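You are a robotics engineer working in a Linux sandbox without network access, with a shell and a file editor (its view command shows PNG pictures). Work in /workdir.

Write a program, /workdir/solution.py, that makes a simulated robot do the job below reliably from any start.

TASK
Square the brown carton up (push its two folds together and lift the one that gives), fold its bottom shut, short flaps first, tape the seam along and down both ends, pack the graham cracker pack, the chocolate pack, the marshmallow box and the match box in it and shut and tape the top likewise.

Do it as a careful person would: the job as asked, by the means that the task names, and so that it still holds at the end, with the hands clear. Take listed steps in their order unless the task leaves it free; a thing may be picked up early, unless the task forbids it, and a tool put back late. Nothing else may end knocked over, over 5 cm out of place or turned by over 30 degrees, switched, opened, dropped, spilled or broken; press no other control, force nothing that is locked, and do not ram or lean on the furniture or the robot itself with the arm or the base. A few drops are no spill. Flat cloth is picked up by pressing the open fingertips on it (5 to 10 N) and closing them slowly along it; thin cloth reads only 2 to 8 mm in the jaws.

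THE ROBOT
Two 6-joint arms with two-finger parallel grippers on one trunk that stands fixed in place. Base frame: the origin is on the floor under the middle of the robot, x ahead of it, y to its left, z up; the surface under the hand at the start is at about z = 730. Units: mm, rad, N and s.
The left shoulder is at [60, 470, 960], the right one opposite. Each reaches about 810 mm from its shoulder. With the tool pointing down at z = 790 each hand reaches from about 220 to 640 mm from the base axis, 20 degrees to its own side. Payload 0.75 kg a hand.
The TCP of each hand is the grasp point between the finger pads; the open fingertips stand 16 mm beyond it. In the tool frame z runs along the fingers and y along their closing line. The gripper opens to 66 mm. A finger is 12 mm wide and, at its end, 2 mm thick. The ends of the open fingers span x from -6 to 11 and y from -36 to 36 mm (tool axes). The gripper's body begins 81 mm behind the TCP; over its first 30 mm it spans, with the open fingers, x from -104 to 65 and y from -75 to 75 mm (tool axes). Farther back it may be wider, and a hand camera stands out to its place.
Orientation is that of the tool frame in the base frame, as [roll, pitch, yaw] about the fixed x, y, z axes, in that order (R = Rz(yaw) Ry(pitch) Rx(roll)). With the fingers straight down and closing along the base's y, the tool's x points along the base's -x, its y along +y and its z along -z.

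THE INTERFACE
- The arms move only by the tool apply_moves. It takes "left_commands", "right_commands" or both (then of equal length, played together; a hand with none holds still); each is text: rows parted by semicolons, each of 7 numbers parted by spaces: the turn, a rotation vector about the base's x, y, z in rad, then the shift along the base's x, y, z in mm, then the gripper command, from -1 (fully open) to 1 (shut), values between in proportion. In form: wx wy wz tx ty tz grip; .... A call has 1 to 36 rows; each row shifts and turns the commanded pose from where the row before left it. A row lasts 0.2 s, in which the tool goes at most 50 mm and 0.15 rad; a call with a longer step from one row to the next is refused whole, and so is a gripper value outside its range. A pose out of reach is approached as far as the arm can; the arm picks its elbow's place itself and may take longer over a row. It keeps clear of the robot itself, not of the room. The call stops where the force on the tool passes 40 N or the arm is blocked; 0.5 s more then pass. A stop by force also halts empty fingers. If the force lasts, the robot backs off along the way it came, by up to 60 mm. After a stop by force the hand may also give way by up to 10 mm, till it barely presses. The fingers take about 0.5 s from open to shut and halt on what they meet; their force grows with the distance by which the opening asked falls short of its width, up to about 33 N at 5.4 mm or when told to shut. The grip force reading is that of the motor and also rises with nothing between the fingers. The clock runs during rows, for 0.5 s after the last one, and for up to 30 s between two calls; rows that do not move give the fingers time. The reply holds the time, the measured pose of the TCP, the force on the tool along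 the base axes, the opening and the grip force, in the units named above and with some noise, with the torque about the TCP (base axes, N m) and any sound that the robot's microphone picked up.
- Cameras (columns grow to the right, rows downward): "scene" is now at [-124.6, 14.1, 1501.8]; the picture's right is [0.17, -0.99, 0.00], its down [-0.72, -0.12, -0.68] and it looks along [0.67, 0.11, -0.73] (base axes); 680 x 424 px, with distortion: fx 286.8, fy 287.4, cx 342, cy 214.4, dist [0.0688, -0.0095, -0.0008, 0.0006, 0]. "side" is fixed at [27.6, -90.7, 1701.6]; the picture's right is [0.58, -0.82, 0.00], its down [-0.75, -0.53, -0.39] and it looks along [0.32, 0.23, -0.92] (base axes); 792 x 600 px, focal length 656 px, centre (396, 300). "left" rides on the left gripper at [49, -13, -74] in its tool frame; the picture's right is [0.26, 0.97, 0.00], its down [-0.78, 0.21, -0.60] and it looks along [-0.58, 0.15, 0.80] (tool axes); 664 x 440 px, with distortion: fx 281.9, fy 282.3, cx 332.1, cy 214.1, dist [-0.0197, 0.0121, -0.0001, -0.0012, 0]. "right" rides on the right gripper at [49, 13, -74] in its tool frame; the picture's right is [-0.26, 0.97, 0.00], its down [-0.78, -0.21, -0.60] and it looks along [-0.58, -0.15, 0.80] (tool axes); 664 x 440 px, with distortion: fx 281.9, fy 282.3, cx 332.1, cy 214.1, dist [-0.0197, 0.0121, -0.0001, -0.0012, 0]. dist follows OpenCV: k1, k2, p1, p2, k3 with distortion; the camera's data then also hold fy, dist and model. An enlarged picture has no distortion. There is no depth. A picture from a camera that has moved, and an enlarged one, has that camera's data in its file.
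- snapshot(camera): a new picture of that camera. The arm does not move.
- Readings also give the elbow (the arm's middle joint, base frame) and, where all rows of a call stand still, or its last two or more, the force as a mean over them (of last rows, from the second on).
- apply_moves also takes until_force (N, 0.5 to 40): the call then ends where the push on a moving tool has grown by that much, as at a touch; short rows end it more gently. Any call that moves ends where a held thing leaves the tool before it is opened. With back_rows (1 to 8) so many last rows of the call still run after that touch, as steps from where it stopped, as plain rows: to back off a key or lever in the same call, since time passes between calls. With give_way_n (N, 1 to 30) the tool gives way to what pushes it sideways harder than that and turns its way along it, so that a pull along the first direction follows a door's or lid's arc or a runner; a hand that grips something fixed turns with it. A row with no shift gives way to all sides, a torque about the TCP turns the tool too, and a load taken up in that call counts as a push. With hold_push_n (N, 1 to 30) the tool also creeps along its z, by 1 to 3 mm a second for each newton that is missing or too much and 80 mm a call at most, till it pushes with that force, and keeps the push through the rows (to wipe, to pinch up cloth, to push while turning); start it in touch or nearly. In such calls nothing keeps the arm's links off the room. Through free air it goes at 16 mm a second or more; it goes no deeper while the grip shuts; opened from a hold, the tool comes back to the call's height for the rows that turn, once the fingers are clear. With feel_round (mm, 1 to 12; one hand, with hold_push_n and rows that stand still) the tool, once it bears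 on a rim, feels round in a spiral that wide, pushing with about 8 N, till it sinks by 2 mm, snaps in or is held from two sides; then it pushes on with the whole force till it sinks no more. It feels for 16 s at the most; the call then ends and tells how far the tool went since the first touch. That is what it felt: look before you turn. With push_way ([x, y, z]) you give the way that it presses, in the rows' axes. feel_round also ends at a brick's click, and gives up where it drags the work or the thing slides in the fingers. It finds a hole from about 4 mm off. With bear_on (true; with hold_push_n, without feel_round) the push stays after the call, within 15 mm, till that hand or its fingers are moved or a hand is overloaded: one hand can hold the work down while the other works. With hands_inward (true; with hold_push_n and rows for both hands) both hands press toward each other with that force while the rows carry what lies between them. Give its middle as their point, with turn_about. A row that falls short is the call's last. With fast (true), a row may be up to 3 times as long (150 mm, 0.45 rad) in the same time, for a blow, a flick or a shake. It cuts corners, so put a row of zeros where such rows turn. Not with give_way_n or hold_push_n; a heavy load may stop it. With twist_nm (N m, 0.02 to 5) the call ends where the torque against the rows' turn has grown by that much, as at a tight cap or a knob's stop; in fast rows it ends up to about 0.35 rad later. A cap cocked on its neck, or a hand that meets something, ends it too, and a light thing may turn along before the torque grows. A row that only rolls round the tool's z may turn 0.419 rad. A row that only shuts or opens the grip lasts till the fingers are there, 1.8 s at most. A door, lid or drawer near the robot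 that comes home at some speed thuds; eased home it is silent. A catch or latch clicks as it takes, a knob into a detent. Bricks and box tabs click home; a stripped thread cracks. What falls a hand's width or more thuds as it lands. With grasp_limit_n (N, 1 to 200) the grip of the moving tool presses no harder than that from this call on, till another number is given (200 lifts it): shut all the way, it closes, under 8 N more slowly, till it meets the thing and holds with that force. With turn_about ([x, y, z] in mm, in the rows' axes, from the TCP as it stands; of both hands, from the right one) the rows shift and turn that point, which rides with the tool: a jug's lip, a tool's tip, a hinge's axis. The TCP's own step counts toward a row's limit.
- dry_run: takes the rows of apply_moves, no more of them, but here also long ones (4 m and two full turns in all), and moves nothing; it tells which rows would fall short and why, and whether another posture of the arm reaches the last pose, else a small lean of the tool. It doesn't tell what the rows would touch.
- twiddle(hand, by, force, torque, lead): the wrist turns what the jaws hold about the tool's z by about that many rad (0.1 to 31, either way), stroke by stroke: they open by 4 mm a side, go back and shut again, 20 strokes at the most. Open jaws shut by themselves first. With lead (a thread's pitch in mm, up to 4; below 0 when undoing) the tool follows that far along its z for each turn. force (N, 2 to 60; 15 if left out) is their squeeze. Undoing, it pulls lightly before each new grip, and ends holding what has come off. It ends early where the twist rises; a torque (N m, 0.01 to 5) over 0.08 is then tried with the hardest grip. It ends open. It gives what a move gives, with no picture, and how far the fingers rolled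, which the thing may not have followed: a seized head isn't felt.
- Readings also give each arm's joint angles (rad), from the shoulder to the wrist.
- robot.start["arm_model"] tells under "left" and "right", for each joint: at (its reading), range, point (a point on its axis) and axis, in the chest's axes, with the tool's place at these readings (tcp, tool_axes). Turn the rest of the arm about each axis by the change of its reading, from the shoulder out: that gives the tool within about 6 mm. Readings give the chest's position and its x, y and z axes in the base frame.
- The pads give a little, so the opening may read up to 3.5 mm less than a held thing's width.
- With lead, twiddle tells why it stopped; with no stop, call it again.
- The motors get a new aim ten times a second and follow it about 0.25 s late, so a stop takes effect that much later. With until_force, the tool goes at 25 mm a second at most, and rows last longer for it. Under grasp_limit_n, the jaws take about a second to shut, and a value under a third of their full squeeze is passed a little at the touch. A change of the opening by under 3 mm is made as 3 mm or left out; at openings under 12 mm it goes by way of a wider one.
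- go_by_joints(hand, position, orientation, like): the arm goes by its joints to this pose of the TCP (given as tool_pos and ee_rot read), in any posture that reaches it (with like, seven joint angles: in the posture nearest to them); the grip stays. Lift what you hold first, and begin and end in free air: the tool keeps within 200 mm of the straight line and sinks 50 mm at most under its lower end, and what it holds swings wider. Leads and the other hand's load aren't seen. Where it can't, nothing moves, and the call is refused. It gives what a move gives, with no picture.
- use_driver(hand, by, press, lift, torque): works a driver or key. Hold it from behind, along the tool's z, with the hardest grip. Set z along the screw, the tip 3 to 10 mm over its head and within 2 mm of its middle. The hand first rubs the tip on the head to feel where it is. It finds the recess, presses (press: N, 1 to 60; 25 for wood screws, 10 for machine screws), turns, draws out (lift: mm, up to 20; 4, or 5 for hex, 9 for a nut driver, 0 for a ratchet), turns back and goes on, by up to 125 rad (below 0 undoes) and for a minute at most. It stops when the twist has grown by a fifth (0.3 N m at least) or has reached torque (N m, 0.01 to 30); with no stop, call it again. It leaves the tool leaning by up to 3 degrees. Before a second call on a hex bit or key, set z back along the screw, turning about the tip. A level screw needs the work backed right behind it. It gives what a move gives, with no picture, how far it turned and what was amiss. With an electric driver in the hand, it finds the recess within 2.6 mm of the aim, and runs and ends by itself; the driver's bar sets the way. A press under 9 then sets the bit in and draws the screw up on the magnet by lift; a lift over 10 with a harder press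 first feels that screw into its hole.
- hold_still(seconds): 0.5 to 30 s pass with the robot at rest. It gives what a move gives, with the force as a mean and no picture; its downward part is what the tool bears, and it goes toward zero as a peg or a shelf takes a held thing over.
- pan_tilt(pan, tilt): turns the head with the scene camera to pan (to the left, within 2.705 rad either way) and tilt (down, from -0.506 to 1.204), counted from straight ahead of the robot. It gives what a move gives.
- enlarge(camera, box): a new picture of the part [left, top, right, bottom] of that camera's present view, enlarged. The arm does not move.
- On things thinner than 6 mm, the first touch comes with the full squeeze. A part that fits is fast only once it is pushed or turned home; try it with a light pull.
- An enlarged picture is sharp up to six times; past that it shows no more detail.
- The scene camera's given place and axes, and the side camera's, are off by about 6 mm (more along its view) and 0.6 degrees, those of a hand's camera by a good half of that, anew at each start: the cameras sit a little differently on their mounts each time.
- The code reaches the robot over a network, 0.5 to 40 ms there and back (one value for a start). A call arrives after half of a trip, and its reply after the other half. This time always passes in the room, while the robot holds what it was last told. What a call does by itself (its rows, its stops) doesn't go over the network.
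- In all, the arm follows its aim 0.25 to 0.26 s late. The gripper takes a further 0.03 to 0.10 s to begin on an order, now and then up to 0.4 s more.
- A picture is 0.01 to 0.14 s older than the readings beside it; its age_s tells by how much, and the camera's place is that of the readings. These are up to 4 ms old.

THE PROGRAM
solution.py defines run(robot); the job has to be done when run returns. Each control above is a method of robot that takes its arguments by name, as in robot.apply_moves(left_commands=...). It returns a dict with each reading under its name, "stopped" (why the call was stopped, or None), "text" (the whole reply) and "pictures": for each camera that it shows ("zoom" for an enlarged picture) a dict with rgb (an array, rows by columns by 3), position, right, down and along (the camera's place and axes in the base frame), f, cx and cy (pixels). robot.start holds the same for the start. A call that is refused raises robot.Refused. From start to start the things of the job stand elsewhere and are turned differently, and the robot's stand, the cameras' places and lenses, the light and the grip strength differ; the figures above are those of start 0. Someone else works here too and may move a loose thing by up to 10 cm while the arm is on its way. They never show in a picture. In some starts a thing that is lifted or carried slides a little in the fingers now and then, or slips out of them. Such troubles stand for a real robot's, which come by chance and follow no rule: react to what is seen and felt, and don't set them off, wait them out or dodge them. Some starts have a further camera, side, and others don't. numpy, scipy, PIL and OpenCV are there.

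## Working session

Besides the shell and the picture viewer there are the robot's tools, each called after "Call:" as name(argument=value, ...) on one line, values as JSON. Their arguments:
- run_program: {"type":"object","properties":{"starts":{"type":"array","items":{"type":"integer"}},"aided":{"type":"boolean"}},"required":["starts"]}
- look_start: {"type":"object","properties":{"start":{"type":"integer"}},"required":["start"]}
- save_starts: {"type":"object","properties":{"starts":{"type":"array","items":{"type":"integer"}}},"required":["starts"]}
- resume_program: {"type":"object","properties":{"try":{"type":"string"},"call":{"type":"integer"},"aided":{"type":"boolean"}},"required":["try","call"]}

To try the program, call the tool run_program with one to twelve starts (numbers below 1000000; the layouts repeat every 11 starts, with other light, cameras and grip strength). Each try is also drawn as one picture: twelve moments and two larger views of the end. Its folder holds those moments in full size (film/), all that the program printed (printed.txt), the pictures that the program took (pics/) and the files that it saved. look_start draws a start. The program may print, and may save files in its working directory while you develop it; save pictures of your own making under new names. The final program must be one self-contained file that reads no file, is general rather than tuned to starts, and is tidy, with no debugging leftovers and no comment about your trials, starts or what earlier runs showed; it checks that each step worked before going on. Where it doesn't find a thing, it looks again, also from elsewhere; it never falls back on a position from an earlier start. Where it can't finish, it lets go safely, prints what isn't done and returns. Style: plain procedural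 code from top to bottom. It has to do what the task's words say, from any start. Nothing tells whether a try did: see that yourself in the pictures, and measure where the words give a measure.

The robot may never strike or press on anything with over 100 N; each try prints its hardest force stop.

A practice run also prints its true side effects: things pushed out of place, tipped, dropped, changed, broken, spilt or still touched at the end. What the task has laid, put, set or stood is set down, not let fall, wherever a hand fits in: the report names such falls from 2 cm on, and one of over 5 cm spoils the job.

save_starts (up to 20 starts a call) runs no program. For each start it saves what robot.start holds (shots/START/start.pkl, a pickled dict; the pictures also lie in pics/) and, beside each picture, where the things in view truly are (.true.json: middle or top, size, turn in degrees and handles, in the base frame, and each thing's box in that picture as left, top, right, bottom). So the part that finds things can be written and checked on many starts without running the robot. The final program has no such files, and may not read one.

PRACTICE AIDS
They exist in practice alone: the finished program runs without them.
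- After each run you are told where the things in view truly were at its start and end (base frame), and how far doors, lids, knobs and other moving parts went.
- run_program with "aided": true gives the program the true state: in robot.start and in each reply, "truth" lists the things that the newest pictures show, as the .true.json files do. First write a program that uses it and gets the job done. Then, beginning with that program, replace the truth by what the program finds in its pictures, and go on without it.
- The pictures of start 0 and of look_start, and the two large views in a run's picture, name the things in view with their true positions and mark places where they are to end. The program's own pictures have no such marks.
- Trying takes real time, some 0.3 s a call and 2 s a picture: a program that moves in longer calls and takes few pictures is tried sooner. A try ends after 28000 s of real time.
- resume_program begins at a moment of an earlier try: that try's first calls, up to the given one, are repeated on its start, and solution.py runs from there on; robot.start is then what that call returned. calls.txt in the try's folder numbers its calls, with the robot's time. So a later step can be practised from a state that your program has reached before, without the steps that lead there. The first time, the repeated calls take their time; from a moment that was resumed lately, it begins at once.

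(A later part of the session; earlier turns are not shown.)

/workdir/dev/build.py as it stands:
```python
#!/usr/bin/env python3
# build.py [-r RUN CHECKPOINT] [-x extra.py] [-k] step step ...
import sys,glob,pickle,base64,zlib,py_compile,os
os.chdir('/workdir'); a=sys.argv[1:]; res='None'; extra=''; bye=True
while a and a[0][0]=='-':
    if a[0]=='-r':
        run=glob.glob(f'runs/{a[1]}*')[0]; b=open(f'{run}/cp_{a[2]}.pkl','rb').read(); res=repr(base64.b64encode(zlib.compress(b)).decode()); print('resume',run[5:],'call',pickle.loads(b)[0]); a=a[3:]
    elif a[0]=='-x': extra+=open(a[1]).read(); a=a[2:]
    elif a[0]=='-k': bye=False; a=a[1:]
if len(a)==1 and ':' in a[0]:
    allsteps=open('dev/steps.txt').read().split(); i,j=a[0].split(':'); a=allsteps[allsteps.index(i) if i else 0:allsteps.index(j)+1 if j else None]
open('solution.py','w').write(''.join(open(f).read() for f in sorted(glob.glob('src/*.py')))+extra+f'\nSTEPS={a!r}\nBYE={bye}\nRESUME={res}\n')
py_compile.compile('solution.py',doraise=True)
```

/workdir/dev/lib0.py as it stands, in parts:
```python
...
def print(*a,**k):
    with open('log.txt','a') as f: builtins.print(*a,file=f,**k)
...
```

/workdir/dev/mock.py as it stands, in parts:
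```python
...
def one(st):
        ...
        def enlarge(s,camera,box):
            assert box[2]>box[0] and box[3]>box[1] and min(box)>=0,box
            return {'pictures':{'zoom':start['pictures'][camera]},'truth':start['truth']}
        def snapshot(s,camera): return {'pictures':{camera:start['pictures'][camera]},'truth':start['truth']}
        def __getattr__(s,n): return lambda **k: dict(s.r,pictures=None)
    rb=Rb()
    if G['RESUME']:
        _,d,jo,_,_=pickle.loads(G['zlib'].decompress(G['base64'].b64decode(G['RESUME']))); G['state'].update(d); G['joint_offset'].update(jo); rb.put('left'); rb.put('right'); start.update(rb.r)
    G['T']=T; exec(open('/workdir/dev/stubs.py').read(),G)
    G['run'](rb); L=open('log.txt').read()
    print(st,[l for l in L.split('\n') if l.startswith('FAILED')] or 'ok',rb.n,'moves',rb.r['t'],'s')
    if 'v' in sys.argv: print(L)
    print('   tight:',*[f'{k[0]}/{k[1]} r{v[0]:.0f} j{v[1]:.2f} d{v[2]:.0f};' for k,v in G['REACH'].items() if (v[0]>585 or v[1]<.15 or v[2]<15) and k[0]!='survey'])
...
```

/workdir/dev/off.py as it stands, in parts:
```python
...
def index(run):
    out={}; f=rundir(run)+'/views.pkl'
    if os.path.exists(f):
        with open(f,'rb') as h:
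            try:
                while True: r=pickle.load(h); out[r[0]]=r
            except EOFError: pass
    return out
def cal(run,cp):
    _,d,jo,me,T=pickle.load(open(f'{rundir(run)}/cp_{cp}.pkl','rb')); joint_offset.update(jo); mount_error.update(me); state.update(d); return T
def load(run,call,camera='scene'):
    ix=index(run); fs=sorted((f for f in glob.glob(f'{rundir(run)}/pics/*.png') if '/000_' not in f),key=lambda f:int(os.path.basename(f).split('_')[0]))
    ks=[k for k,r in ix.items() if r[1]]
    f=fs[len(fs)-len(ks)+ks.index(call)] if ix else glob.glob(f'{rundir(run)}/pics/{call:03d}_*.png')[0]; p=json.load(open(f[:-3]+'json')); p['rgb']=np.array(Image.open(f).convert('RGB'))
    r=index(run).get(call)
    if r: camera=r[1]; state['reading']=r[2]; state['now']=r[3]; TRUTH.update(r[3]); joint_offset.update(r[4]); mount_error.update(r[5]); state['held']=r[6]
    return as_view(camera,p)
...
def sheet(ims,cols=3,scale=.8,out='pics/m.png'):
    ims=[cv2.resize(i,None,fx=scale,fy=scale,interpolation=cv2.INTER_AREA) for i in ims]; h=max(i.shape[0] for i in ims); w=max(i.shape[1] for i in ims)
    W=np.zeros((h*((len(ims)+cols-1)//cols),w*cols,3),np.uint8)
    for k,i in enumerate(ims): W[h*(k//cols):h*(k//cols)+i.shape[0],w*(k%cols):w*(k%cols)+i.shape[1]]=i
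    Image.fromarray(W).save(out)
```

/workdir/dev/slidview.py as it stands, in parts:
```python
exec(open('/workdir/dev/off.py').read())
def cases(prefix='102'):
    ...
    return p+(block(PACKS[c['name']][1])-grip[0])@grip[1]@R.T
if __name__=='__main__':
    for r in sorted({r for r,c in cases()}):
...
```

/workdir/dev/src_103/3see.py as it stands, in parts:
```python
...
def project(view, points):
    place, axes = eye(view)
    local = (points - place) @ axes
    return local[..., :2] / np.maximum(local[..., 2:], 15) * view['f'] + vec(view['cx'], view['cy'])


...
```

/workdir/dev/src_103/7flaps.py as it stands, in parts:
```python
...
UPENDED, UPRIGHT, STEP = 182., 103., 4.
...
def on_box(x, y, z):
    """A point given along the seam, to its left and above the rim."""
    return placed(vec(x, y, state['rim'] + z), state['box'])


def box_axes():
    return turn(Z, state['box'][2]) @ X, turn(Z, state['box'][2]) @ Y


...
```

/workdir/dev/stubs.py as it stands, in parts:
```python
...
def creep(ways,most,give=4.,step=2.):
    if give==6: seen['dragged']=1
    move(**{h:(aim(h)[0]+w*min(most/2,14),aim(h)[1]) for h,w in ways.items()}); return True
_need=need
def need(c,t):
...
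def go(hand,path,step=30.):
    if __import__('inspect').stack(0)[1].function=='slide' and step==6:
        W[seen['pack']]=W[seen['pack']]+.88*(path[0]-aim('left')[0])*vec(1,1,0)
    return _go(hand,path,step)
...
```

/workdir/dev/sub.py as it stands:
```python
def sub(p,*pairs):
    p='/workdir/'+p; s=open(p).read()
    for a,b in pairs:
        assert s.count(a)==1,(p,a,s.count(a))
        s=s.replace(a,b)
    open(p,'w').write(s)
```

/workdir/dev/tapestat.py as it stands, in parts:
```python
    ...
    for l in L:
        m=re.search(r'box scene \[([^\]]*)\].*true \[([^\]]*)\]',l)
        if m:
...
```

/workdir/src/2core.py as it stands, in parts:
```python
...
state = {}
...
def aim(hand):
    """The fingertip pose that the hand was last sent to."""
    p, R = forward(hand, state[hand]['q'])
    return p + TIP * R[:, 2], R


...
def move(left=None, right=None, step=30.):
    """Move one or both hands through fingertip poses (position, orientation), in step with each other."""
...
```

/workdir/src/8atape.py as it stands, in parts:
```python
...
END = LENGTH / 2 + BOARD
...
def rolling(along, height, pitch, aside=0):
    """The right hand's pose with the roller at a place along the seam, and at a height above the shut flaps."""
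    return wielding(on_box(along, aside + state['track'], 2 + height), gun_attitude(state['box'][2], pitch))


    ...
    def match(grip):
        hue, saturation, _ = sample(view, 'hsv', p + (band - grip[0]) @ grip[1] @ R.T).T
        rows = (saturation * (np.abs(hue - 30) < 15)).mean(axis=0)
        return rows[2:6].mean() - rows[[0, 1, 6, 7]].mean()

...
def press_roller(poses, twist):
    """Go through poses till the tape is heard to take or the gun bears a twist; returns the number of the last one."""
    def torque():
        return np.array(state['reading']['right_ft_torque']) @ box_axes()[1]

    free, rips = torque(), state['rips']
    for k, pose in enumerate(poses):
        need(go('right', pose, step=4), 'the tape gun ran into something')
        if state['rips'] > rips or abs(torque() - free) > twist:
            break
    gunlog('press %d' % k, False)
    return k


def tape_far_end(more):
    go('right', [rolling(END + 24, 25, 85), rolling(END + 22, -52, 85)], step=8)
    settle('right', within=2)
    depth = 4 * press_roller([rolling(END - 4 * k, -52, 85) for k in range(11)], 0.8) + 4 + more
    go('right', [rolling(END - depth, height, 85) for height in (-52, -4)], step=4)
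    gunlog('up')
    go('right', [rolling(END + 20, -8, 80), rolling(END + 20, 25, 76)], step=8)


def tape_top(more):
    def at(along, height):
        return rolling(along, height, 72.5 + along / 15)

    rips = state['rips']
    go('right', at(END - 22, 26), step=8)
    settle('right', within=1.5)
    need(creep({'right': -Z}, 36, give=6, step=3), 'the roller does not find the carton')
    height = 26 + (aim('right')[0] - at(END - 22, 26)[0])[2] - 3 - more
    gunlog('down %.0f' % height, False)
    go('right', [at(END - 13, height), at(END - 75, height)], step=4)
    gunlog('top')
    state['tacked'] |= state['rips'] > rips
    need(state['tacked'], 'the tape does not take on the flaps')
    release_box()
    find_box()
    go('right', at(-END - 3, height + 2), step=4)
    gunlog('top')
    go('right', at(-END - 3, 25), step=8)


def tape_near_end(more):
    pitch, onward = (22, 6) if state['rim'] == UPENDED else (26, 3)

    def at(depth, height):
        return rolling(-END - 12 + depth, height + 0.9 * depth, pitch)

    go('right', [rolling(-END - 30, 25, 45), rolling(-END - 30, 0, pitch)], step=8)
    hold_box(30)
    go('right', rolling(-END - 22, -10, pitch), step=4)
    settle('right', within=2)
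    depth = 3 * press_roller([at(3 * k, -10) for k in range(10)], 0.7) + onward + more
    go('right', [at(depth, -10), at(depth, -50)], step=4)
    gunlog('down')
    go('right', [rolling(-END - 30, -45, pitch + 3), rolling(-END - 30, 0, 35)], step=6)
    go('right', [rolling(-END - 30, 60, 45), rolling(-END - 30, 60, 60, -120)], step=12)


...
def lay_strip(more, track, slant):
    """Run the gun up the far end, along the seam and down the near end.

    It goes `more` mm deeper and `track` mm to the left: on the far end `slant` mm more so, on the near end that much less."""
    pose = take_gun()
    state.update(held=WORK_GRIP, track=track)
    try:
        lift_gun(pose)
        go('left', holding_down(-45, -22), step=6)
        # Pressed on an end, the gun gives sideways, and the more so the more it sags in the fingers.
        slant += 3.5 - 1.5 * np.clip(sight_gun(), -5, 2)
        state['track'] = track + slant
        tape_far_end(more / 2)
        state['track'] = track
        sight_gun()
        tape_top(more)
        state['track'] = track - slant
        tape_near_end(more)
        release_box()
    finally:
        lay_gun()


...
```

```bash
cd /workdir; python3 dev/tapestat.py 104 | cut -c1-200; grep -B3 -A4 "gun slipped" runs/104_start57/log.txt | cut -c1-300
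```

```text
104_27 dn s-4.2 p7 u y-3 z-8/-7 q-1.15 R2| s-5.8 d2rr t y-4 z13/12 q-0.16 R3| t y-6 z10/12 q-0.70 R8| p5r d y-6 z-39/-62 q1.20 R1| 
104_27 up s-4.5 p3 u y+10 z-9/-15 q-0.60 R0| s-8.5 d8r t y-4 z18/12 q-0.04 R3| t y-7 z18/11 q-0.54 R8| p5r d y-6 z-38/-59 q1.02 R2S| BARE
104_27 up s-4.5 p4 u y+15 z-9/-9 q-0.72 R2| s-8.0 d-0r t y-9 z12/13 q-0.10 R3| t y-12 z11/12 q-0.57 R8| p7 d y-14 z-32/-52 q1.11 R2| 
104_47 dn s-2.5 p4 u y-6 z-9/-7 q-0.96 R2| s-3.8 d2 t y-6 z12/11 q-0.13 R3| t y-8 z10/11 q-0.53 R8| p6r d y-9 z-36/-57 q0.90 R2| 
104_47 up s-1.0 p3r u y+0 z-12/-13 q-0.74 R2S| s-3.2 d2r t y-4 z13/12 q-0.13 R3| t y-7 z11/12 q-0.58 R8| p7r d y-1 z-37/-56 q0.91 R1| 
104_49 dn s-9.8 p6r u y-1 z-7/-4 q-1.00 R1| s-12.5 d2r t y-8 z12/12 q-0.16 R4| t y-13 z8/12 q-0.53 R8| p6r d y-6 z-35/-57 q0.86 R1| 
104_49 up s-3.5 p7r u y-4 z-10/-11 q-0.97 R2S| s-7.2 d5r t y-9 z15/13 q-0.06 R3| t y-11 z13/12 q-0.49 R8| p6r d y-5 z-39/-61 q0.99 R2S| 
104_55 dn s2.5 p4 u y-5 z-12/-11 q-1.01 R2| s0.8 d-1r t y+1 z10/12 q-0.11 R3| t y-0 z6/11 q-0.79 R8| p3r d y+2 z-46/-55 q0.92 R1| 
104_55 up s4.0 p3r u y-1 z-9/-7 q-0.85 R2| s2.8 d-1r t y+1 z9/12 q-0.12 R3| t y+1 z7/11 q-0.50 R8| p4r d y+4 z-45/-50 q1.13 R1| 
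104_56 dn s2.8 p3r u y-3 z-11/-7 q-0.94 R2| s2.0 d-4r t y-1 z7/12 q-0.24 R3| t y-3 z3/11 q-0.85 R7| p3r d y-3 z-46/-53 q0.78 R1| 
104_56 up s3.0 p3r u y-3 z-8/-2 q-0.78 R2| s2.0 d-4r t y+2 z6/12 q-0.07 R3| t y-5 z5/11 q-0.59 R8| p4r d y-2 z-44/-49 q1.07 R1| 
104_57 dn    TROUBLE Trouble('the tape gun slipped') need:118 < lift_g
104_57 dn s0.0 p2 u y+5 z-7/-6 q-0.73 R1| s-1.8 d0r t y-0 z11/11 q-0.14 R3| t y-0 z8/11 q-0.75 R8| p4r d y-7 z-39/-60 q0.94 R1| 
104_57 up    TROUBLE Trouble('the tape gun slipped') need:118 < lift_g
104_57 up s-0.2 p3r u y-1 z-9/-9 q-0.84 R2| s-1.2 d0r t y-7 z13/13 q-0.15 R3| t y-8 z12/13 q-0.59 R8| p6r d y-17 z-36/-56 q1.14 R2S| 
104_58 dn s-2.0 p7 u y-5 z-10/-8 q-1.06 R2| s-3.2 d2 t y-3 z12/12 q-0.15 R4| t y-2 z8/12 q-0.69 R8| p7r d y+0 z-36/-58 q1.13 R1| 
104_58 up s-1.8 p5r u y+1 z-11/-10 q-0.84 R2S| s-3.5 d2r t y+0 z12/12 q-0.16 R3| t y+1 z11/12 q-0.43 R8| p8r d y+5 z-33/-52 q1.02 R2| 
104_59 dn s-8.0 p6 u y+1 z-8/-9 q-1.23 R2| s-10.0 d2r t y-3 z14/12 q-0.15 R3| t y-7 z11/12 q-0.61 R8| p5r d y-8 z-38/-57 q0.93 R1| 
104_59 up s-2.5 p3r u y+9 z-5/-3 q-0.68 R1| s-6.0 d-1r t y-5 z10/12 q-0.04 R4| t y-7 z9/11 q0.10 R8| p8r d y-1 z-32/-49 q1.04 R1| 
104_60 dn s-0.2 p3 u y-3 z-11/-12 q-0.85 R2| s-1.8 d2r t y+1 z14/11 q-0.11 R3| t y+3 z10/11 q-0.89 R8| p3r d y-0 z-45/-61 q0.92 R2| 
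104_60 up s-0.5 p2r u y-0 z-12/-12 q-0.84 R2S| s-2.0 d2r t y-1 z12/12 q-0.08 R3| t y-0 z13/11 q-0.40 R8| p3r d y+1 z-46/-55 q0.96 R2S| 
104_61 dn s-1.0 p2r u y-2 z-7/-2 q-0.85 R2| s-2.0 d-4r t y+0 z8/12 q-0.15 R4| t y-0 z5/11 q-0.70 R8| p4r d y+2 z-12/5 q-0.87 R0| BARE
104_61 dn s-0.5 p2r u y+7 z-8/-5 q-0.72 R1| s-2.2 d-3r t y-3 z9/12 q-0.23 R3| t y+1 z6/12 q-0.65 R8| p9 d y-5 z-3/11 q-0.99 R1| BARE
104_61 dn s-0.5 p3 u y+7 z-7/-7 q-0.78 R2| s-2.5 d-1r t y+7 z12/11 q-0.21 R3| t y+9 z9/11 q-0.68 R8| p4r d y+9 z-38/-54 q0.87 R1| 
104_61 up s-0.5 p2r u y+0 z-12/-6 q-0.87 R1| s-2.2 d-4r t y+0 z7/12 q-0.01 R3| t y+2 z5/12 q-0.61 R8| p9 d y+3 z-9/10 q-0.92 R1| BARE
104_61 up s-1.0 p1r u y+8 z-8/-4 q-0.80 R2| s-2.2 d-6r t y-1 z8/12 q-0.20 R3| t y+1 z5/11 q-0.62 R8| p4r d y-4 z-39/-44 q0.90 R2| 
104_62 dn s1.0 p4 u y-1 z-13/-12 q-0.85 R2| s-1.2 d2r t y-2 z11/12 q-0.08 R3| t y-1 z7/12 q-0.67 R8| p4r d y-0 z-41/-52 q0.79 R1| 
104_62 up s2.5 p3r u y+3 z-10/-10 q-0.95 R2S| s1.2 d2r t y+4 z12/12 q-0.11 R3| t y+1 z11/11 q-0.48 R8| p6r d y+4 z-38/-54 q0.98 R1| 
104_63 dn s-0.2 p3r u y+6 z-8/-6 q-0.74 R2| s-2.8 d-1r t y-2 z10/11 q-0.20 R4| t y+1 z6/11 q-0.71 R8| p6r d y+1 z-36/-55 q0.90 R1| 
104_63 up s0.2 p4r u y-0 z-9/-9 q-0.74 R2S| s-1.5 d-1r t y-0 z10/11 q-0.14 R3| t y+2 z9/11 q-0.36 R8| p8r d y+3 z-33/-51 q1.15 R1| 
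   took r tip[ 448.2 -518.4  746.1] err[-0.1 -0.3  1.1] F[ 3. -1. -1.] gap21.6
   gun [ 467.3 -458.4   55.7] ([471.0, -459.0, 759.0], 55.0, 0)
   STOP stopped in row 11 (right hand): the held thing left the tool; the commanded pose is now the measured one [[-0.4, 0.38, 2.18, -2.16, -0.82, -1.8]]
   TROUBLE Trouble('the tape gun slipped') need:118 < lift_gun:1422 < lay_strip:1568
   T trouble C[380, -45, 861] yaw168 tilt90 rbf=90 fbf=89 bbf=89 lbf=90 lw=90 ftf=-3 btf=4
   locate scene red [ 453.7 -437.    48.8] [0.4 0.4 0.3] 408 [88.  1.  0.]
   locate right red [ 453.5 -437.4   47.4] [0.3 0.3 0.2] 330 [79.  1.  0.]
   locate right red [ 451.7 -439.4   47.7] [0.3 0.3 0.1] 271 [83.  1.  0.]
--
   took r tip[ 452.4 -517.1  746.7] err[ 1.  -1.   1.7] F[0. 1. 1.] gap21.6
   gun [ 470.7 -456.4   55.3] ([474.0, -457.0, 759.0], 55.0, 0)
   STOP stopped in row 11 (right hand): the held thing left the tool; the commanded pose is now the measured one [[-0.4, 0.4, 2.17, -2.15, -0.81, -1.84]]
   TROUBLE Trouble('the tape gun slipped') need:118 < lift_gun:1422 < lay_strip:1568
   T trouble C[415, -38, 782] yaw-11 tilt90 ltf=90 ftf=90 btf=90 lw=90 lbf=90 rtf=90 fbf=90 bbf=90 rbf=90
   locate scene red [ 458.4 -437.4   49.1] [0.4 0.4 0.3] 405 [88.  1.  0.]
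   locate right red [ 458.2 -438.3   47.6] [0.4 0.3 0.2] 350 [82.  1.  0.]
   locate right red [ 456.8 -439.2   48. ] [0.3 0.2 0.1] 402 [84.  0.  0.]
```

```bash
cd /workdir; grep -h "STOP" runs/104_*/log.txt | cut -c1-130 | sed 's/row [0-9]*/row N/g; s/short by.*//' | sort | uniq -c; grep -A3 "^   tape \[" runs/104_start61/log.txt | grep -v "box\|T trouble\|^--" | cut -c1-210; grep -B8 -A3 "not where it was" runs/104_start63/log.txt | cut -c1-200
```

```text
     15    STOP ["right hand out of reach, approached as far as the arm can: row N (row N: the arm can't take that pose from this postur
      1    STOP stopped in row N (left hand): the held thing left the tool; the commanded pose is now the measured one [[-0.08, 0.75, 1.15
      1    STOP stopped in row N (left hand): the held thing left the tool; the commanded pose is now the measured one [[-0.11, -0.22, 2.4
      1    STOP stopped in row N (left hand): the held thing left the tool; the commanded pose is now the measured one [[-0.37, 0.5, 1.63,
      1    STOP stopped in row N (right hand): the held thing left the tool; the commanded pose is now the measured one [[-0.4, 0.38, 2.1
      1    STOP stopped in row N (right hand): the held thing left the tool; the commanded pose is now the measured one [[-0.4, 0.4, 2.17
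   tape [85 79 82 79 81 79 79 79 75 77 74 76 78 79 75 77 75 79 76 77 75 78 74 78 75 77 75 77 79 76 77 78 76 77 79 76 80 78 79 75 79 75 78 75 78 75 77 75 78 75 78 78 77 75 77 83 68]
   tape [78 75 72 73 73 20  6  1  1  2  2]
   tape [22 19 12 11 12 14 11  9  9  6  6]
   TROUBLE Trouble('a part of the seam is bare') need:118
   tape [86 81 82 80 80 79 79 81 78 78 78 78 75 79 75 76 75 76 75 80 75 77 76 78 79 79 75 76 79 73 78 76 76 78 78 76 82 77 77 77 79 75 76 73 79 72 76 73 77 78 79 81 81 79 76 81 66]
   tape [73 71 78 72 71 19  9  3  1  0  1]
   tape [25 20  9 13 11 11 13 11  8  7  7]
   TROUBLE Trouble('a part of the seam is bare') need:118
   tape [88 81 80 78 77 78 79 78 75 77 76 76 75 79 79 77 77 78 75 80 76 80 76 75 76 78 77 78 79 75 79 77 80 76 78 78 79 78 78 74 80 74 78 76 77 74 74 76 77 79 74 78 77 79 75 81 67]
   tape [71 73 76 71 74 71 75 82 81 79 81]
   tape [28 18 11 10 11 15 11 11  8  7  7]
== turn_over call 601 t 1057.3
   tape [82 82 78 81 80 80 83 77 82 81 82 76 78 76 79 80 80 75 78 74 77 78 77 75 79 74 76 79 77 78 75 75 77 77 77 81 76 78 80 82 77 83 75 82 77 80 77 74 78 73 76 77 78 77 78 82 78]
   tape [15  2  3  2  2  3  2  2  1  2  0]
   tape [67 20 19 20 18 21 25 26 28 28 32]
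   TROUBLE Trouble('a part of the seam is bare') need:118
   tape [81 84 78 81 78 78 79 77 80 79 81 80 81 76 79 77 81 73 78 77 79 80 81 75 79 77 78 77 77 82 77 77 77 81 75 80 80 80 77 82 76 79 76 81 75 80 76 75 75 76 76 76 76 76 78 81 86]
   tape [41 88 73 80 73 69 70 62 65 65 64]
   tape [34 19 19 20 21 21 23 25 29 29 30]
== tidy_up call 1200 t 1981.5
   locate scene red [ 468.8 -451.5   57.2] [0.4 0.5 0.3] 415 [94.  1.  0.]
   locate right red [ 470.6 -455.    55.5] [0.5 0.5 0.2] 379 [81.  0.  0.]
   flared l tip[372.6 160.2 834.2] err[-1.6 -3.8  3.2] F[-1. -2.  8.] gap66.0 r tip[ 379.2 -170.4  834.8] err[-2.2  1.5  3.7] F[-3.  0.  8.] gap65.6
   locate scene purple [370.5 321.9  92.6] [0.7 1.  1. ] 86 [63.  0.  0.]
   chocolate pack [370.5 321.9  92.6] ([372.0, 323.0, 743.0], -87.0, 0)
   box scene [375.4  -6.3   1.6] [0.5 0.4 0.2] [215, 215] 457 0 true [374.  -4.] 1 
   locate left purple [371.6 322.7  91.9] [0.3 0.5 0.4] 191 [68.  0.  0.]
   locate left purple [377.3 316.8  92.8] [2.5 0.7 3. ] 12 [ 9. 65.  1.]
   locate left purple [352.3 323.   87.2] [ 1.2 20.   0.7] 28 [18. 62.  3.]
   locate left purple [363.5 325.3  71.7] [ 6.3 19.   1.1] 17 [15. 60.  2.]
   TROUBLE Trouble('a thing is not where it was') need:118 < take:856 < stow:1745
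   T trouble C[372, 78, 782] yaw1 tilt90 ftf=-54 fbf=90 rbf=90 lbf=90 lw=90 bbf=90
   locate scene purple [348.2 239.7  91.2] [0.6 0.8 0.9] 101 [53.  0.  0.]
   chocolate pack [348.2 239.7  91.2] ([349.0, 240.0, 743.0], -88.0, 0)
```

```bash
cd /workdir; python3 dev/tapestat.py 098 101 103 104 > /tmp/ts.txt; python3 - <<'E'
import re,numpy as np
rows=[]
last=None;k=0
for l in open('/tmp/ts.txt'):
    w=l.split(); key=(w[0],w[1]); k=k+1 if key==last else 0; last=key
    s=[float(x) for x in re.findall(r' s(-?\d+\.\d)',l)]
    more=[0,2,3,3,6,5,4][k]
    dd=re.search(r' d(-?\d+)r* t',l); n=re.search(r'\| p(\d+)(r*) d y([+-]\d+) z(-?\d+)/(-?\d+) q(\S+) R(\d)',l); u=re.search(r' p(\d+)r* u y\S+ z(-?\d+)/(-?\d+)',l)
    if len(s)==2 and dd and n and u:
        rows.append((int(n[5]),int(n[1]),int(dd[1])+more,s[1],w[1]=='up',more,int(u[1]),int(n[4]),len(n[2])+int(n[7]),'BARE' in l,w[0]))
good=[r for r in rows if r[0]<-30]
A=np.array([r[:10] for r in good],float); print(len(A),len(rows)); names='z p d s up more farp'.split()
for cols in ([],[1],[2],[1,2],[1,2,4],[2,4],[2,3,4],[1,2,3,4],[1,2,3,4,5,6]):
    M=np.column_stack([np.ones(len(A))]+[A[:,c] for c in cols]); b=np.linalg.lstsq(M,A[:,0],rcond=None)[0]; r=A[:,0]-M@b
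    print([names[c] for c in cols],np.round(b,2),'rms %.1f max %.0f %.0f'%(r.std(),r.min(),r.max()))
print('over the edge',[r for r in rows if r[0]>=-30])
for z0,z1 in ((-80,-64),(-64,-60),(-60,-55),(-55,-50),(-50,-30)):
    B=A[(A[:,0]>z0)&(A[:,0]<=z1)]; print(z0,z1,len(B),'rips',B[:,8].astype(int).tolist(),'bare',int(B[:,9].sum()))
E
```

```text
102 106
[] [-55.25] rms 5.2 max -16 11
['p'] [-61.86   1.29] rms 4.7 max -13 13
['d'] [-53.79  -1.28] rms 3.5 max -8 7
['p', 'd'] [-58.37   0.87  -1.18] rms 3.2 max -9 7
['p', 'd', 'up'] [-58.14   0.58  -1.23   2.61] rms 3.0 max -8 7
['d', 'up'] [-55.43  -1.29   3.26] rms 3.1 max -7 8
['d', 's', 'up'] [-55.11  -1.22   0.15   3.31] rms 3.1 max -7 8
['p', 'd', 's', 'up'] [-58.46   0.8   -1.04   0.33   2.45] rms 2.9 max -7 7
['p', 'd', 's', 'up', 'more', 'farp'] [-56.92   1.09  -0.92   0.12   1.92   0.21  -1.05] rms 2.6 max -6 7
over the edge [(9, 9, -1, -0.5, True, 0, 2, -3, 0, True, '101_19'), (5, 4, -4, -2.0, False, 0, 2, -12, 1, True, '104_61'), (11, 9, -1, -2.2, False, 2, 2, -3, 1, True, '104_61'), (10, 9, -4, -2.2, True, 0, 2, -9, 1, True, '104_61')]
-80 -64 8 rips [2, 2, 2, 3, 2, 2, 0, 0] bare 4
-64 -60 14 rips [3, 3, 2, 3, 3, 2, 2, 2, 3, 2, 2, 3, 2, 3] bare 1
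-60 -55 31 rips [2, 2, 2, 2, 2, 2, 2, 3, 2, 3, 3, 2, 3, 2, 0, 0, 2, 3, 2, 4, 2, 3, 3, 2, 2, 2, 3, 2, 2, 3, 2] bare 3
-55 -50 38 rips [2, 2, 3, 2, 2, 2, 2, 2, 2, 2, 2, 3, 2, 2, 2, 2, 3, 4, 2, 3, 3, 3, 2, 2, 3, 0, 2, 1, 2, 3, 2, 2, 2, 3, 2, 2, 2, 2] bare 2
-50 -30 11 rips [2, 3, 2, 2, 3, 2, 2, 2, 2, 2, 3] bare 0
```

```bash
cd /workdir; python3 - <<'E'
import re,glob,numpy as np
far=[];near=[]
for d in sorted(glob.glob('runs/098*')+glob.glob('runs/10[134]*')):
    L=open(d+'/log.txt').read().split('\n')
    for i,l in enumerate(L):
        m=re.match(r'\s+press (\d+) read (\S+) .* tq (\S+) gap (\S+)(.*)',l)
        if m:
            n=next((x for x in L[i+1:i+4] if re.match(r'\s+(up|down) read',x)),None)
            if not n: continue
            q=float(re.search(r'tq (\S+)',n)[1]); (far if float(m[2])>0 else near).append((float(m[3]),'rip' in m[5],q,n.count('rip'),int(m[1]),d[5:]))
for name,D in (('far',far),('near',near)):
    print(name,'rip at press',sorted(r[0] for r in D if r[1]))
    print(' none at press',[(r[0],r[2],r[3]) for r in sorted(D) if not r[1]])
    print(' roll torque with rips',sorted(r[2] for r in D if r[3])[-8 if name=='far' else 0:][:8])
E
```

```text
far rip at press [-1.11, -0.94, -0.82, -0.8, -0.78, -0.76, -0.75, -0.74, -0.73, -0.73, -0.72, -0.72, -0.72, -0.72, -0.71, -0.7, -0.7, -0.68, -0.68, -0.68, -0.67, -0.67, -0.67, -0.67, -0.67, -0.67, -0.67, -0.66, -0.66, -0.66, -0.65, -0.65, -0.65, -0.65, -0.65, -0.64, -0.64, -0.64, -0.64, -0.64, -0.64, -0.64, -0.64, -0.63, -0.63, -0.63, -0.63, -0.63, -0.63, -0.63, -0.63, -0.63, -0.63, -0.62, -0.62, -0.62, -0.61, -0.61, -0.61, -0.6, -0.6, -0.6, -0.6, -0.59, -0.59, -0.59, -0.59, -0.58, -0.58, -0.58, -0.58, -0.58, -0.56]
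 none at press [(-0.97, -1.23, 2), (-0.81, -1.06, 2), (-0.78, -0.78, 2), (-0.76, -1.06, 2), (-0.76, -0.77, 2), (-0.75, -1.15, 2), (-0.75, -1.02, 0), (-0.75, -0.96, 2), (-0.72, -0.72, 1), (-0.71, -1.01, 2), (-0.71, -0.97, 2), (-0.71, -0.85, 2), (-0.71, -0.77, 2), (-0.7, -0.85, 2), (-0.7, -0.64, 0), (-0.68, -0.84, 2), (-0.67, -0.96, 2), (-0.67, -0.85, 2), (-0.67, -0.85, 2), (-0.66, -1.17, 2), (-0.66, -0.72, 2), (-0.65, -0.66, 2), (-0.64, -0.78, 2), (-0.62, -0.77, 3), (-0.62, -0.73, 1), (-0.61, -0.69, 1), (-0.6, -0.97, 2), (-0.6, -0.84, 2), (-0.6, -0.83, 2), (-0.6, -0.82, 2), (-0.59, -0.6, 0), (-0.58, -0.89, 2), (-0.58, -0.77, 1)]
 roll torque with rips [-0.72, -0.71, -0.69, -0.69, -0.68, -0.68, -0.66, -0.66]
near rip at press [0.48, 0.7, 0.74, 0.78, 0.78, 0.78, 0.79, 0.79, 0.79, 0.8, 0.8, 0.8, 0.8, 0.81, 0.81, 0.81, 0.81, 0.82, 0.82, 0.82, 0.82, 0.82, 0.82, 0.83, 0.83, 0.83, 0.83, 0.83, 0.83, 0.84, 0.84, 0.84, 0.84, 0.85, 0.85, 0.85, 0.85, 0.85, 0.86, 0.86, 0.86, 0.86, 0.86, 0.86, 0.86, 0.86, 0.86, 0.86, 0.86, 0.86, 0.87, 0.87, 0.88, 0.88, 0.88, 0.88, 0.88, 0.88, 0.88, 0.89, 0.89, 0.89, 0.89, 0.89, 0.9, 0.9, 0.91, 0.91, 0.92, 0.93, 0.93, 0.93, 0.94, 0.94, 0.94, 0.94, 0.95, 0.95, 0.95, 0.96, 0.96, 0.96, 0.96, 0.97, 0.97, 0.98, 0.99, 1.01, 1.03, 1.04, 1.06, 1.07, 1.07, 1.09, 1.1, 1.12]
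 none at press [(0.35, -1.04, 0), (0.36, -0.92, 1), (0.37, -0.99, 1), (1.0, 1.02, 0), (1.07, 1.13, 0), (1.1, 1.08, 0), (1.16, 1.11, 2), (1.18, 1.24, 0), (1.25, 1.09, 2), (1.37, 1.32, 0)]
 roll torque with rips [-0.99, -0.92, 0.72, 0.76, 0.78, 0.78, 0.79, 0.79]
```

```bash
cd /workdir; python3 - <<'E'
import re,numpy as np
rows=[]
last=None;k=0
for l in open('/tmp/ts.txt'):
    w=l.split(); key=(w[0],w[1]); k=k+1 if key==last else 0; last=key
    s=[float(x) for x in re.findall(r' s(-?\d+\.\d)',l)]
    u=re.search(r' u y([+-]\d+)',l); t=re.findall(r' t y([+-]\d+)',l); d=re.search(r' d y([+-]\d+) z\S+/(-?\d+)',l)
    if len(s)==2 and u and d and len(t)==2 and int(d[2])<-30:
        if w[0][:3]=='104': _,tr,sl=((0,0,0),(2,0,6),(3,6,0))[k]; sl+=3.5-1.5*np.clip(s[0],-5,2)
        else: tr=[0,0,7,-7,0,0][k]; sl=0
        rows.append((s[0],s[1],int(u[1])-tr-sl,int(t[0])-tr,int(t[1])-tr,int(d[1])-tr+sl,w[1]=='up'))
A=np.array(rows,float); print(len(A))
for name,j in (('far',2),('top1',3),('top2',4),('near',5)):
    for cols in ([],[0],[1],[0,6]):
        M=np.column_stack([np.ones(len(A))]+[np.clip(A[:,c],-5 if c==0 else -12,5) for c in cols]); b=np.linalg.lstsq(M,A[:,j],rcond=None)[0]; r=A[:,j]-M@b
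        print(name,cols,np.round(b,2),'rms %.1f max %.0f %.0f'%(r.std(),r.min(),r.max()))
E
```

```text
102
far [] [-4.47] rms 5.1 max -17 8
far [0] [-3.38  1.44] rms 4.1 max -12 10
far [1] [-1.98  0.88] rms 4.4 max -13 9
far [0, 6] [-4.77  1.47  2.76] rms 3.9 max -11 8
top1 [] [-1.69] rms 3.3 max -7 10
top1 [0] [-1.11  0.76] rms 2.9 max -6 12
top1 [1] [-0.4   0.45] rms 3.0 max -6 13
top1 [0, 6] [-1.52  0.77  0.82] rms 2.8 max -6 12
top2 [] [-1.28] rms 4.7 max -12 10
top2 [0] [-0.72  0.75] rms 4.4 max -9 13
top2 [1] [0.05 0.47] rms 4.5 max -9 14
top2 [0, 6] [-0.97  0.75  0.51] rms 4.4 max -8 13
near [] [4.5] rms 4.9 max -17 15
near [0] [ 3.96 -0.72] rms 4.7 max -18 12
near [1] [ 2.78 -0.6 ] rms 4.5 max -18 10
near [0, 6] [ 2.91 -0.7   2.09] rms 4.5 max -19 11
```

```bash
cd /workdir; python3 - <<'E'
exec(open('/workdir/dev/sub.py').read())
sub('src/8atape.py',
('''    def torque():
        return np.array(state['reading']['right_ft_torque']) @ box_axes()[1]

    free, rips = torque(), state['rips']
''','''    rips = state['rips']
'''),
("abs(torque() - free) > twist:","state['reading']['right_ft_torque'] @ box_axes()[1] / twist > 1:"),
("for k in range(11)], 0.8)","for k in range(11)], -0.7)"),
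('''def tape_top(more):
''','''def tape_top(more):
    """Roll along the seam; returns how much higher than expected the hand is when the roller bears on the flaps."""
'''),
('''    height = 26 + (aim('right')[0] - at(END - 22, 26)[0])[2] - 3 - more
''','''    level = 22 + (aim('right')[0] - at(END - 22, 26)[0])[2]
    height = level + 1 - more
'''),
('''    go('right', at(-END - 3, 25), step=8)
''','''    go('right', at(-END - 3, 25), step=8)
    return level
'''),
("def tape_near_end(more):","def tape_near_end(more, level):"),
("height + 0.9 * depth, pitch)","level + height + 0.9 * depth, pitch)"),
('''    go('right', rolling(-END - 22, -10, pitch), step=4)
''','''    go('right', rolling(-END - 22, level - 14, pitch), step=4)
'''),
("press_roller([at(3 * k, -10) for k in range(10)], 0.7)","press_roller([at(3 * k, -14) for k in range(10)], 1.1)"),
("[at(depth, -10), at(depth, -50)]","[at(depth, -14), at(depth, -50)]"),
("rolling(-END - 30, -45, pitch + 3)","rolling(-END - 30, level - 45, pitch + 3)"),
("3.5 - 1.5 * np.clip","3.5 - 1.1 * np.clip"),
('''        tape_top(more)
        state['track'] = track - slant
        tape_near_end(more)
''','''        level = tape_top(more)
        state['track'] = track - slant
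        tape_near_end(more, np.clip(level, -7, 6))
'''))
sub('dev/stubs.py',("""    move(**{h:(aim(h)[0]+w*min(most/2,14),aim(h)[1]) for h,w in ways.items()}); return True
for _n""","""    move(**{h:(aim(h)[0]+w*(22-float(__import__('os').environ.get('LEVEL',0)) if most==36 else min(most/2,14)),aim(h)[1]) for h,w in ways.items()}); return True
for _n"""))
E
python3 dev/build.py : ; cat dev/mock.py | head -60; for L in -7 0 6; do (BARE=1 LEVEL=$L python3 -W ignore dev/mock.py 8 2>&1 | sort | uniq -c | cut -c1-400 > /tmp/m$L.txt) & done; wait; cat /tmp/m-7.txt /tmp/m0.txt /tmp/m6.txt
```

```text
import sys,pickle,json,glob,os,numpy as np,traceback
os.makedirs('/tmp/mock',exist_ok=True); os.chdir('/tmp/mock')
def one(st):
    if os.path.exists('log.txt'): os.remove('log.txt')
    G={}; exec(compile(open('/workdir/solution.py').read(),'solution.py','exec'),G)
    start=pickle.load(open(f'/workdir/shots/{st}/start.pkl','rb')); T={}
    for f in glob.glob(f'/workdir/shots/{st}/pics/*.true.json'):
        for t in json.load(open(f))['things']: T[t['name']]=t
    GUN={2:(470,-415,5),4:(535,-439,-3),5:(438,-366,33),7:(480,-440,5),8:(414,-388,-8),9:(420,-400,10),10:(474,-416,10)}
    if 'red tape gun' not in T: g=GUN[st]; T['red tape gun']=dict(name='red tape gun',centre=[g[0],g[1],759],yaw=g[2],tilt=0)
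    start['truth']=list(T.values())
    class Rb:
        class Refused(Exception): pass
        def __init__(s): s.start=start; s.r=dict(start); s.r['stopped']=None; s.r['text']=''; s.n=0
        def put(s,h):
            q=G['state'][h]['q']-G['joint_offset'][h]; p,R=G['forward'](h,q)
            s.r[h+'_tool_pos']=list(p); s.r[h+'_ee_rot']=list(G['Rotation'].from_matrix(R).as_euler('xyz'))
            s.r[h+'_joint angles']=list(np.insert(q*G['JOINT_SIGN'][h],2,0)); s.r[h+'_finger_gap']=G['state'][h]['gap']
        def apply_moves(s,**k):
            s.n+=1
            for h in('left','right'):
                if h+'_commands' in k:
                    A=np.array([[float(x) for x in r.split()] for r in k[h+'_commands'].split(';')])
                    if np.linalg.norm(A[:,3:6],axis=1).max()>50 or np.linalg.norm(A[:,:3],axis=1).max()>.15: print('ROW TOO LONG')
                s.put(h)
            s.r['t']=round(s.r['t']+.5+.2*len(A),1); return dict(s.r)
        def enlarge(s,camera,box):
            assert box[2]>box[0] and box[3]>box[1] and min(box)>=0,box
            return {'pictures':{'zoom':start['pictures'][camera]},'truth':start['truth']}
        def snapshot(s,camera): return {'pictures':{camera:start['pictures'][camera]},'truth':start['truth']}
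        def __getattr__(s,n): return lambda **k: dict(s.r,pictures=None)
    rb=Rb()
    if G['RESUME']:
        _,d,jo,_,_=pickle.loads(G['zlib'].decompress(G['base64'].b64decode(G['RESUME']))); G['state'].update(d); G['joint_offset'].update(jo); rb.put('left'); rb.put('right'); start.update(rb.r)
    G['T']=T; exec(open('/workdir/dev/stubs.py').read(),G)
    G['run'](rb); L=open('log.txt').read()
    print(st,[l for l in L.split('\n') if l.startswith('FAILED')] or 'ok',rb.n,'moves',rb.r['t'],'s')
    if 'v' in sys.argv: print(L)
    print('   tight:',*[f'{k[0]}/{k[1]} r{v[0]:.0f} j{v[1]:.2f} d{v[2]:.0f};' for k,v in G['REACH'].items() if (v[0]>585 or v[1]<.15 or v[2]<15) and k[0]!='survey'])
for a in sys.argv[1:]:
    if a=='all': [one(s) for s in range(11)]
    elif a not in 'vq': one(int(a))
      1    tight: fold_short/r r588 j0.27 d204; set_upright/r r589 j0.24 d15; carry/l r594 j0.14 d38; stow/l r594 j0.15 d85;
      1 8 ok 1293 moves 3393.3 s
     12 Taping again, as a part of the seam is bare.
      1    tight: fold_short/r r588 j0.27 d204; set_upright/r r589 j0.24 d15; carry/l r594 j0.14 d38; stow/l r594 j0.15 d85;
      1 8 ok 1293 moves 3384.3 s
     12 Taping again, as a part of the seam is bare.
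      1    tight: fold_short/r r588 j0.27 d204; set_upright/r r589 j0.24 d15; carry/l r594 j0.14 d38; stow/l r594 j0.15 d85;
      1 8 ok 1293 moves 3373.5 s
     12 Taping again, as a part of the seam is bare.
```

```bash
cd /workdir; python3 - <<'E'
import re,glob,numpy as np
out={'dn':[], 'up':[]}
for d in sorted(glob.glob('runs/09[78]*')+glob.glob('runs/10[134]*')):
    txt=re.sub(r'\n  (?=[ \d]*\])','  ',open(d+'/log.txt').read()); L=txt.split('\n'); side=None
    for l in L:
        if l.startswith('== tape_seam'): side='up' if '(' in l else 'dn'; far=near=0; tapes=[]
        elif l.startswith('=='): side=None
        if not side: continue
        m=re.match(r'\s+(press \d+|up|down) read (\S+)',l)
        if m:
            if m[1]=='up' or m[1][0]=='p' and float(m[2])>0: far+=l.count('rip')
            else: near+=l.count('rip')
        if l.startswith('   tape ['):
            v=np.array(re.findall(r'\d+',l),int); tapes.append(min(v[i:i+3].max() for i in range(len(v)-2)))
            if len(tapes)==3: out[side].append((int(tapes[2]),far,int(tapes[1]),near,int(tapes[0]),d[5:].replace('start',''))); tapes=[]
for k,v in out.items():
    print(k,'far (score,rips):',sorted((r[0],r[1]) for r in v))
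    print(k,'near:',sorted((r[2],r[3]) for r in v)[:16])
    print(k,'top:',sorted(r[4] for r in v)[:10])
print([r for r in out['dn'] if r[0]<10])
E
```

```text
dn far (score,rips): [(2, 0), (4, 1), (5, 1), (6, 3), (6, 3), (7, 2), (7, 2), (7, 2), (7, 2), (7, 2), (7, 2), (7, 2), (7, 3), (7, 3), (8, 2), (8, 2), (8, 2), (8, 2), (8, 3), (8, 5), (8, 7), (9, 1), (9, 1), (9, 2), (9, 2), (9, 2), (9, 2), (9, 3), (9, 3), (9, 6), (10, 3), (10, 3), (10, 3), (10, 3), (11, 2), (11, 2), (11, 3), (11, 3), (12, 2), (13, 3), (14, 2), (14, 2), (15, 1), (15, 2), (15, 2), (15, 2), (15, 2), (15, 3), (15, 3), (16, 2), (16, 3), (17, 3), (17, 3), (18, 2), (18, 2), (19, 2), (19, 2), (20, 2), (21, 2), (22, 2), (22, 2)]
dn near: [(1, 2), (2, 1), (2, 1), (2, 2), (62, 2), (63, 2), (65, 2), (65, 3), (66, 2), (69, 2), (69, 3), (69, 3), (70, 2), (71, 2), (72, 2), (72, 2)]
dn top: [2, 65, 65, 67, 69, 69, 69, 70, 70, 70]
up far (score,rips): [(2, 0), (15, 3), (16, 3), (19, 2), (19, 3), (20, 2), (20, 3), (20, 3), (20, 5), (21, 3), (21, 3), (21, 7), (22, 3), (22, 3), (22, 3), (23, 2), (23, 3), (23, 3), (24, 9), (25, 8), (26, 3), (26, 3), (26, 3), (26, 3), (26, 5), (27, 2), (27, 5), (28, 2), (28, 2), (28, 3), (28, 3), (28, 3), (29, 3), (29, 3), (30, 2), (30, 3), (30, 3), (30, 3), (30, 3), (30, 6), (31, 1), (32, 2), (32, 3), (32, 3), (33, 2), (33, 3), (34, 3), (34, 3), (34, 3), (34, 3), (36, 2), (36, 3), (36, 3), (37, 3), (39, 3), (40, 2), (41, 3), (42, 3), (42, 3), (42, 5)]
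up near: [(1, 0), (1, 0), (1, 1), (2, 0), (2, 0), (2, 1), (3, 0), (3, 1), (58, 3), (62, 5), (63, 2), (63, 3), (63, 3), (64, 3), (64, 5), (65, 2)]
up top: [68, 68, 68, 68, 68, 69, 70, 70, 71, 71]
[(7, 2, 77, 2, 74, '097_13'), (7, 3, 79, 2, 73, '097_17'), (9, 6, 69, 3, 70, '097_18'), (8, 2, 80, 2, 75, '098_17'), (8, 2, 78, 2, 76, '098_22'), (9, 2, 2, 2, 2, '098_27'), (7, 3, 76, 4, 75, '098_27'), (9, 3, 85, 2, 75, '101_22'), (8, 2, 83, 2, 65, '101_24'), (2, 0, 71, 2, 74, '101_27'), (9, 1, 72, 4, 75, '101_27'), (7, 2, 84, 2, 77, '101_35'), (9, 2, 69, 3, 69, '101_38'), (8, 2, 72, 2, 73, '103_44'), (7, 2, 78, 2, 67, '103_46'), (4, 1, 63, 2, 70, '103_49'), (5, 1, 62, 2, 70, '103_49'), (6, 3, 80, 4, 69, '103_49'), (8, 3, 76, 2, 76, '103_50'), (9, 2, 73, 2, 73, '103_52'), (6, 3, 79, 2, 74, '103_53'), (9, 2, 76, 2, 75, '104_27'), (7, 2, 72, 2, 70, '104_49'), (7, 2, 82, 2, 75, '104_55'), (9, 1, 87, 2, 75, '104_57'), (7, 2, 78, 3, 65, '104_60'), (9, 3, 2, 1, 77, '104_61'), (8, 5, 1, 2, 76, '104_61'), (8, 7, 74, 4, 76, '104_61'), (7, 2, 78, 2, 75, '104_62')]
```

```bash
cd /workdir; cat > dev/farviews.py <<'E'
exec(open('/workdir/dev/off.py').read())
import re
def far_cases(pattern):
    for d in sorted(glob.glob('runs/'+pattern)):
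        run=d[5:]; ix=index(run); L=open(d+'/log.txt').read().split('\n'); marks=[(l.split()[1],int(l.split()[3])) for l in L if l.startswith('== ') and l.split()[2]=='call']
        boxes=[];side=None;box=None;n=0
        for l in L:
            m=re.search(r'box scene \[([^\]]*)\]',l)
            if m: box=np.array(m[1].split(),float)
            if l.startswith('== '): side=l.split()[1]
            if l.startswith('   tape ['):
                n+=1
                if n%3==1: boxes.append((side,box))
        calls=[c for c,r in ix.items() if r[1]=='right' and r[2]['right_tool_pos'][1]>-330 and any(a[0].startswith('tape_seam') and a[1]<c<b[1] for a,b in zip(marks,marks[1:]+[('',1e9)]))]
        if len(calls)!=len(boxes): print('skip',run,len(calls),len(boxes)); continue
        for c,(side,box) in zip(calls,boxes): yield run,c,side,box
if __name__=='__main__':
    import pickle
    out=[]
    for run,c,side,box in far_cases('10[34]_*'):
        cal(run,'survey'); v=load(run,c); state.update(box=box,rim=UPRIGHT if '(' in side else UPENDED)
        grid=np.array([[on_box(END,a,2-d) for a in np.arange(-90,90.1,1)] for d in np.arange(-6,80,1)])
        px=project(v,grid).astype(np.float32)-.5
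        out.append((run,c,side,cv2.remap(v['rgb'],px[...,0],px[...,1],cv2.INTER_LINEAR)))
    pickle.dump(out,open('/tmp/far.pkl','wb'))
    ims=[cv2.putText(np.clip(cv2.resize(im,None,fx=1.2,fy=1.2)*1.6,0,255).astype(np.uint8),run[2:].replace('start',''),(2,98),0,.35,(255,255,0),1) for run,c,side,im in out if '(' not in side]
    sheet(ims,6,1)
E
python3 -W ignore dev/farviews.py
```

```text
(no output)
```

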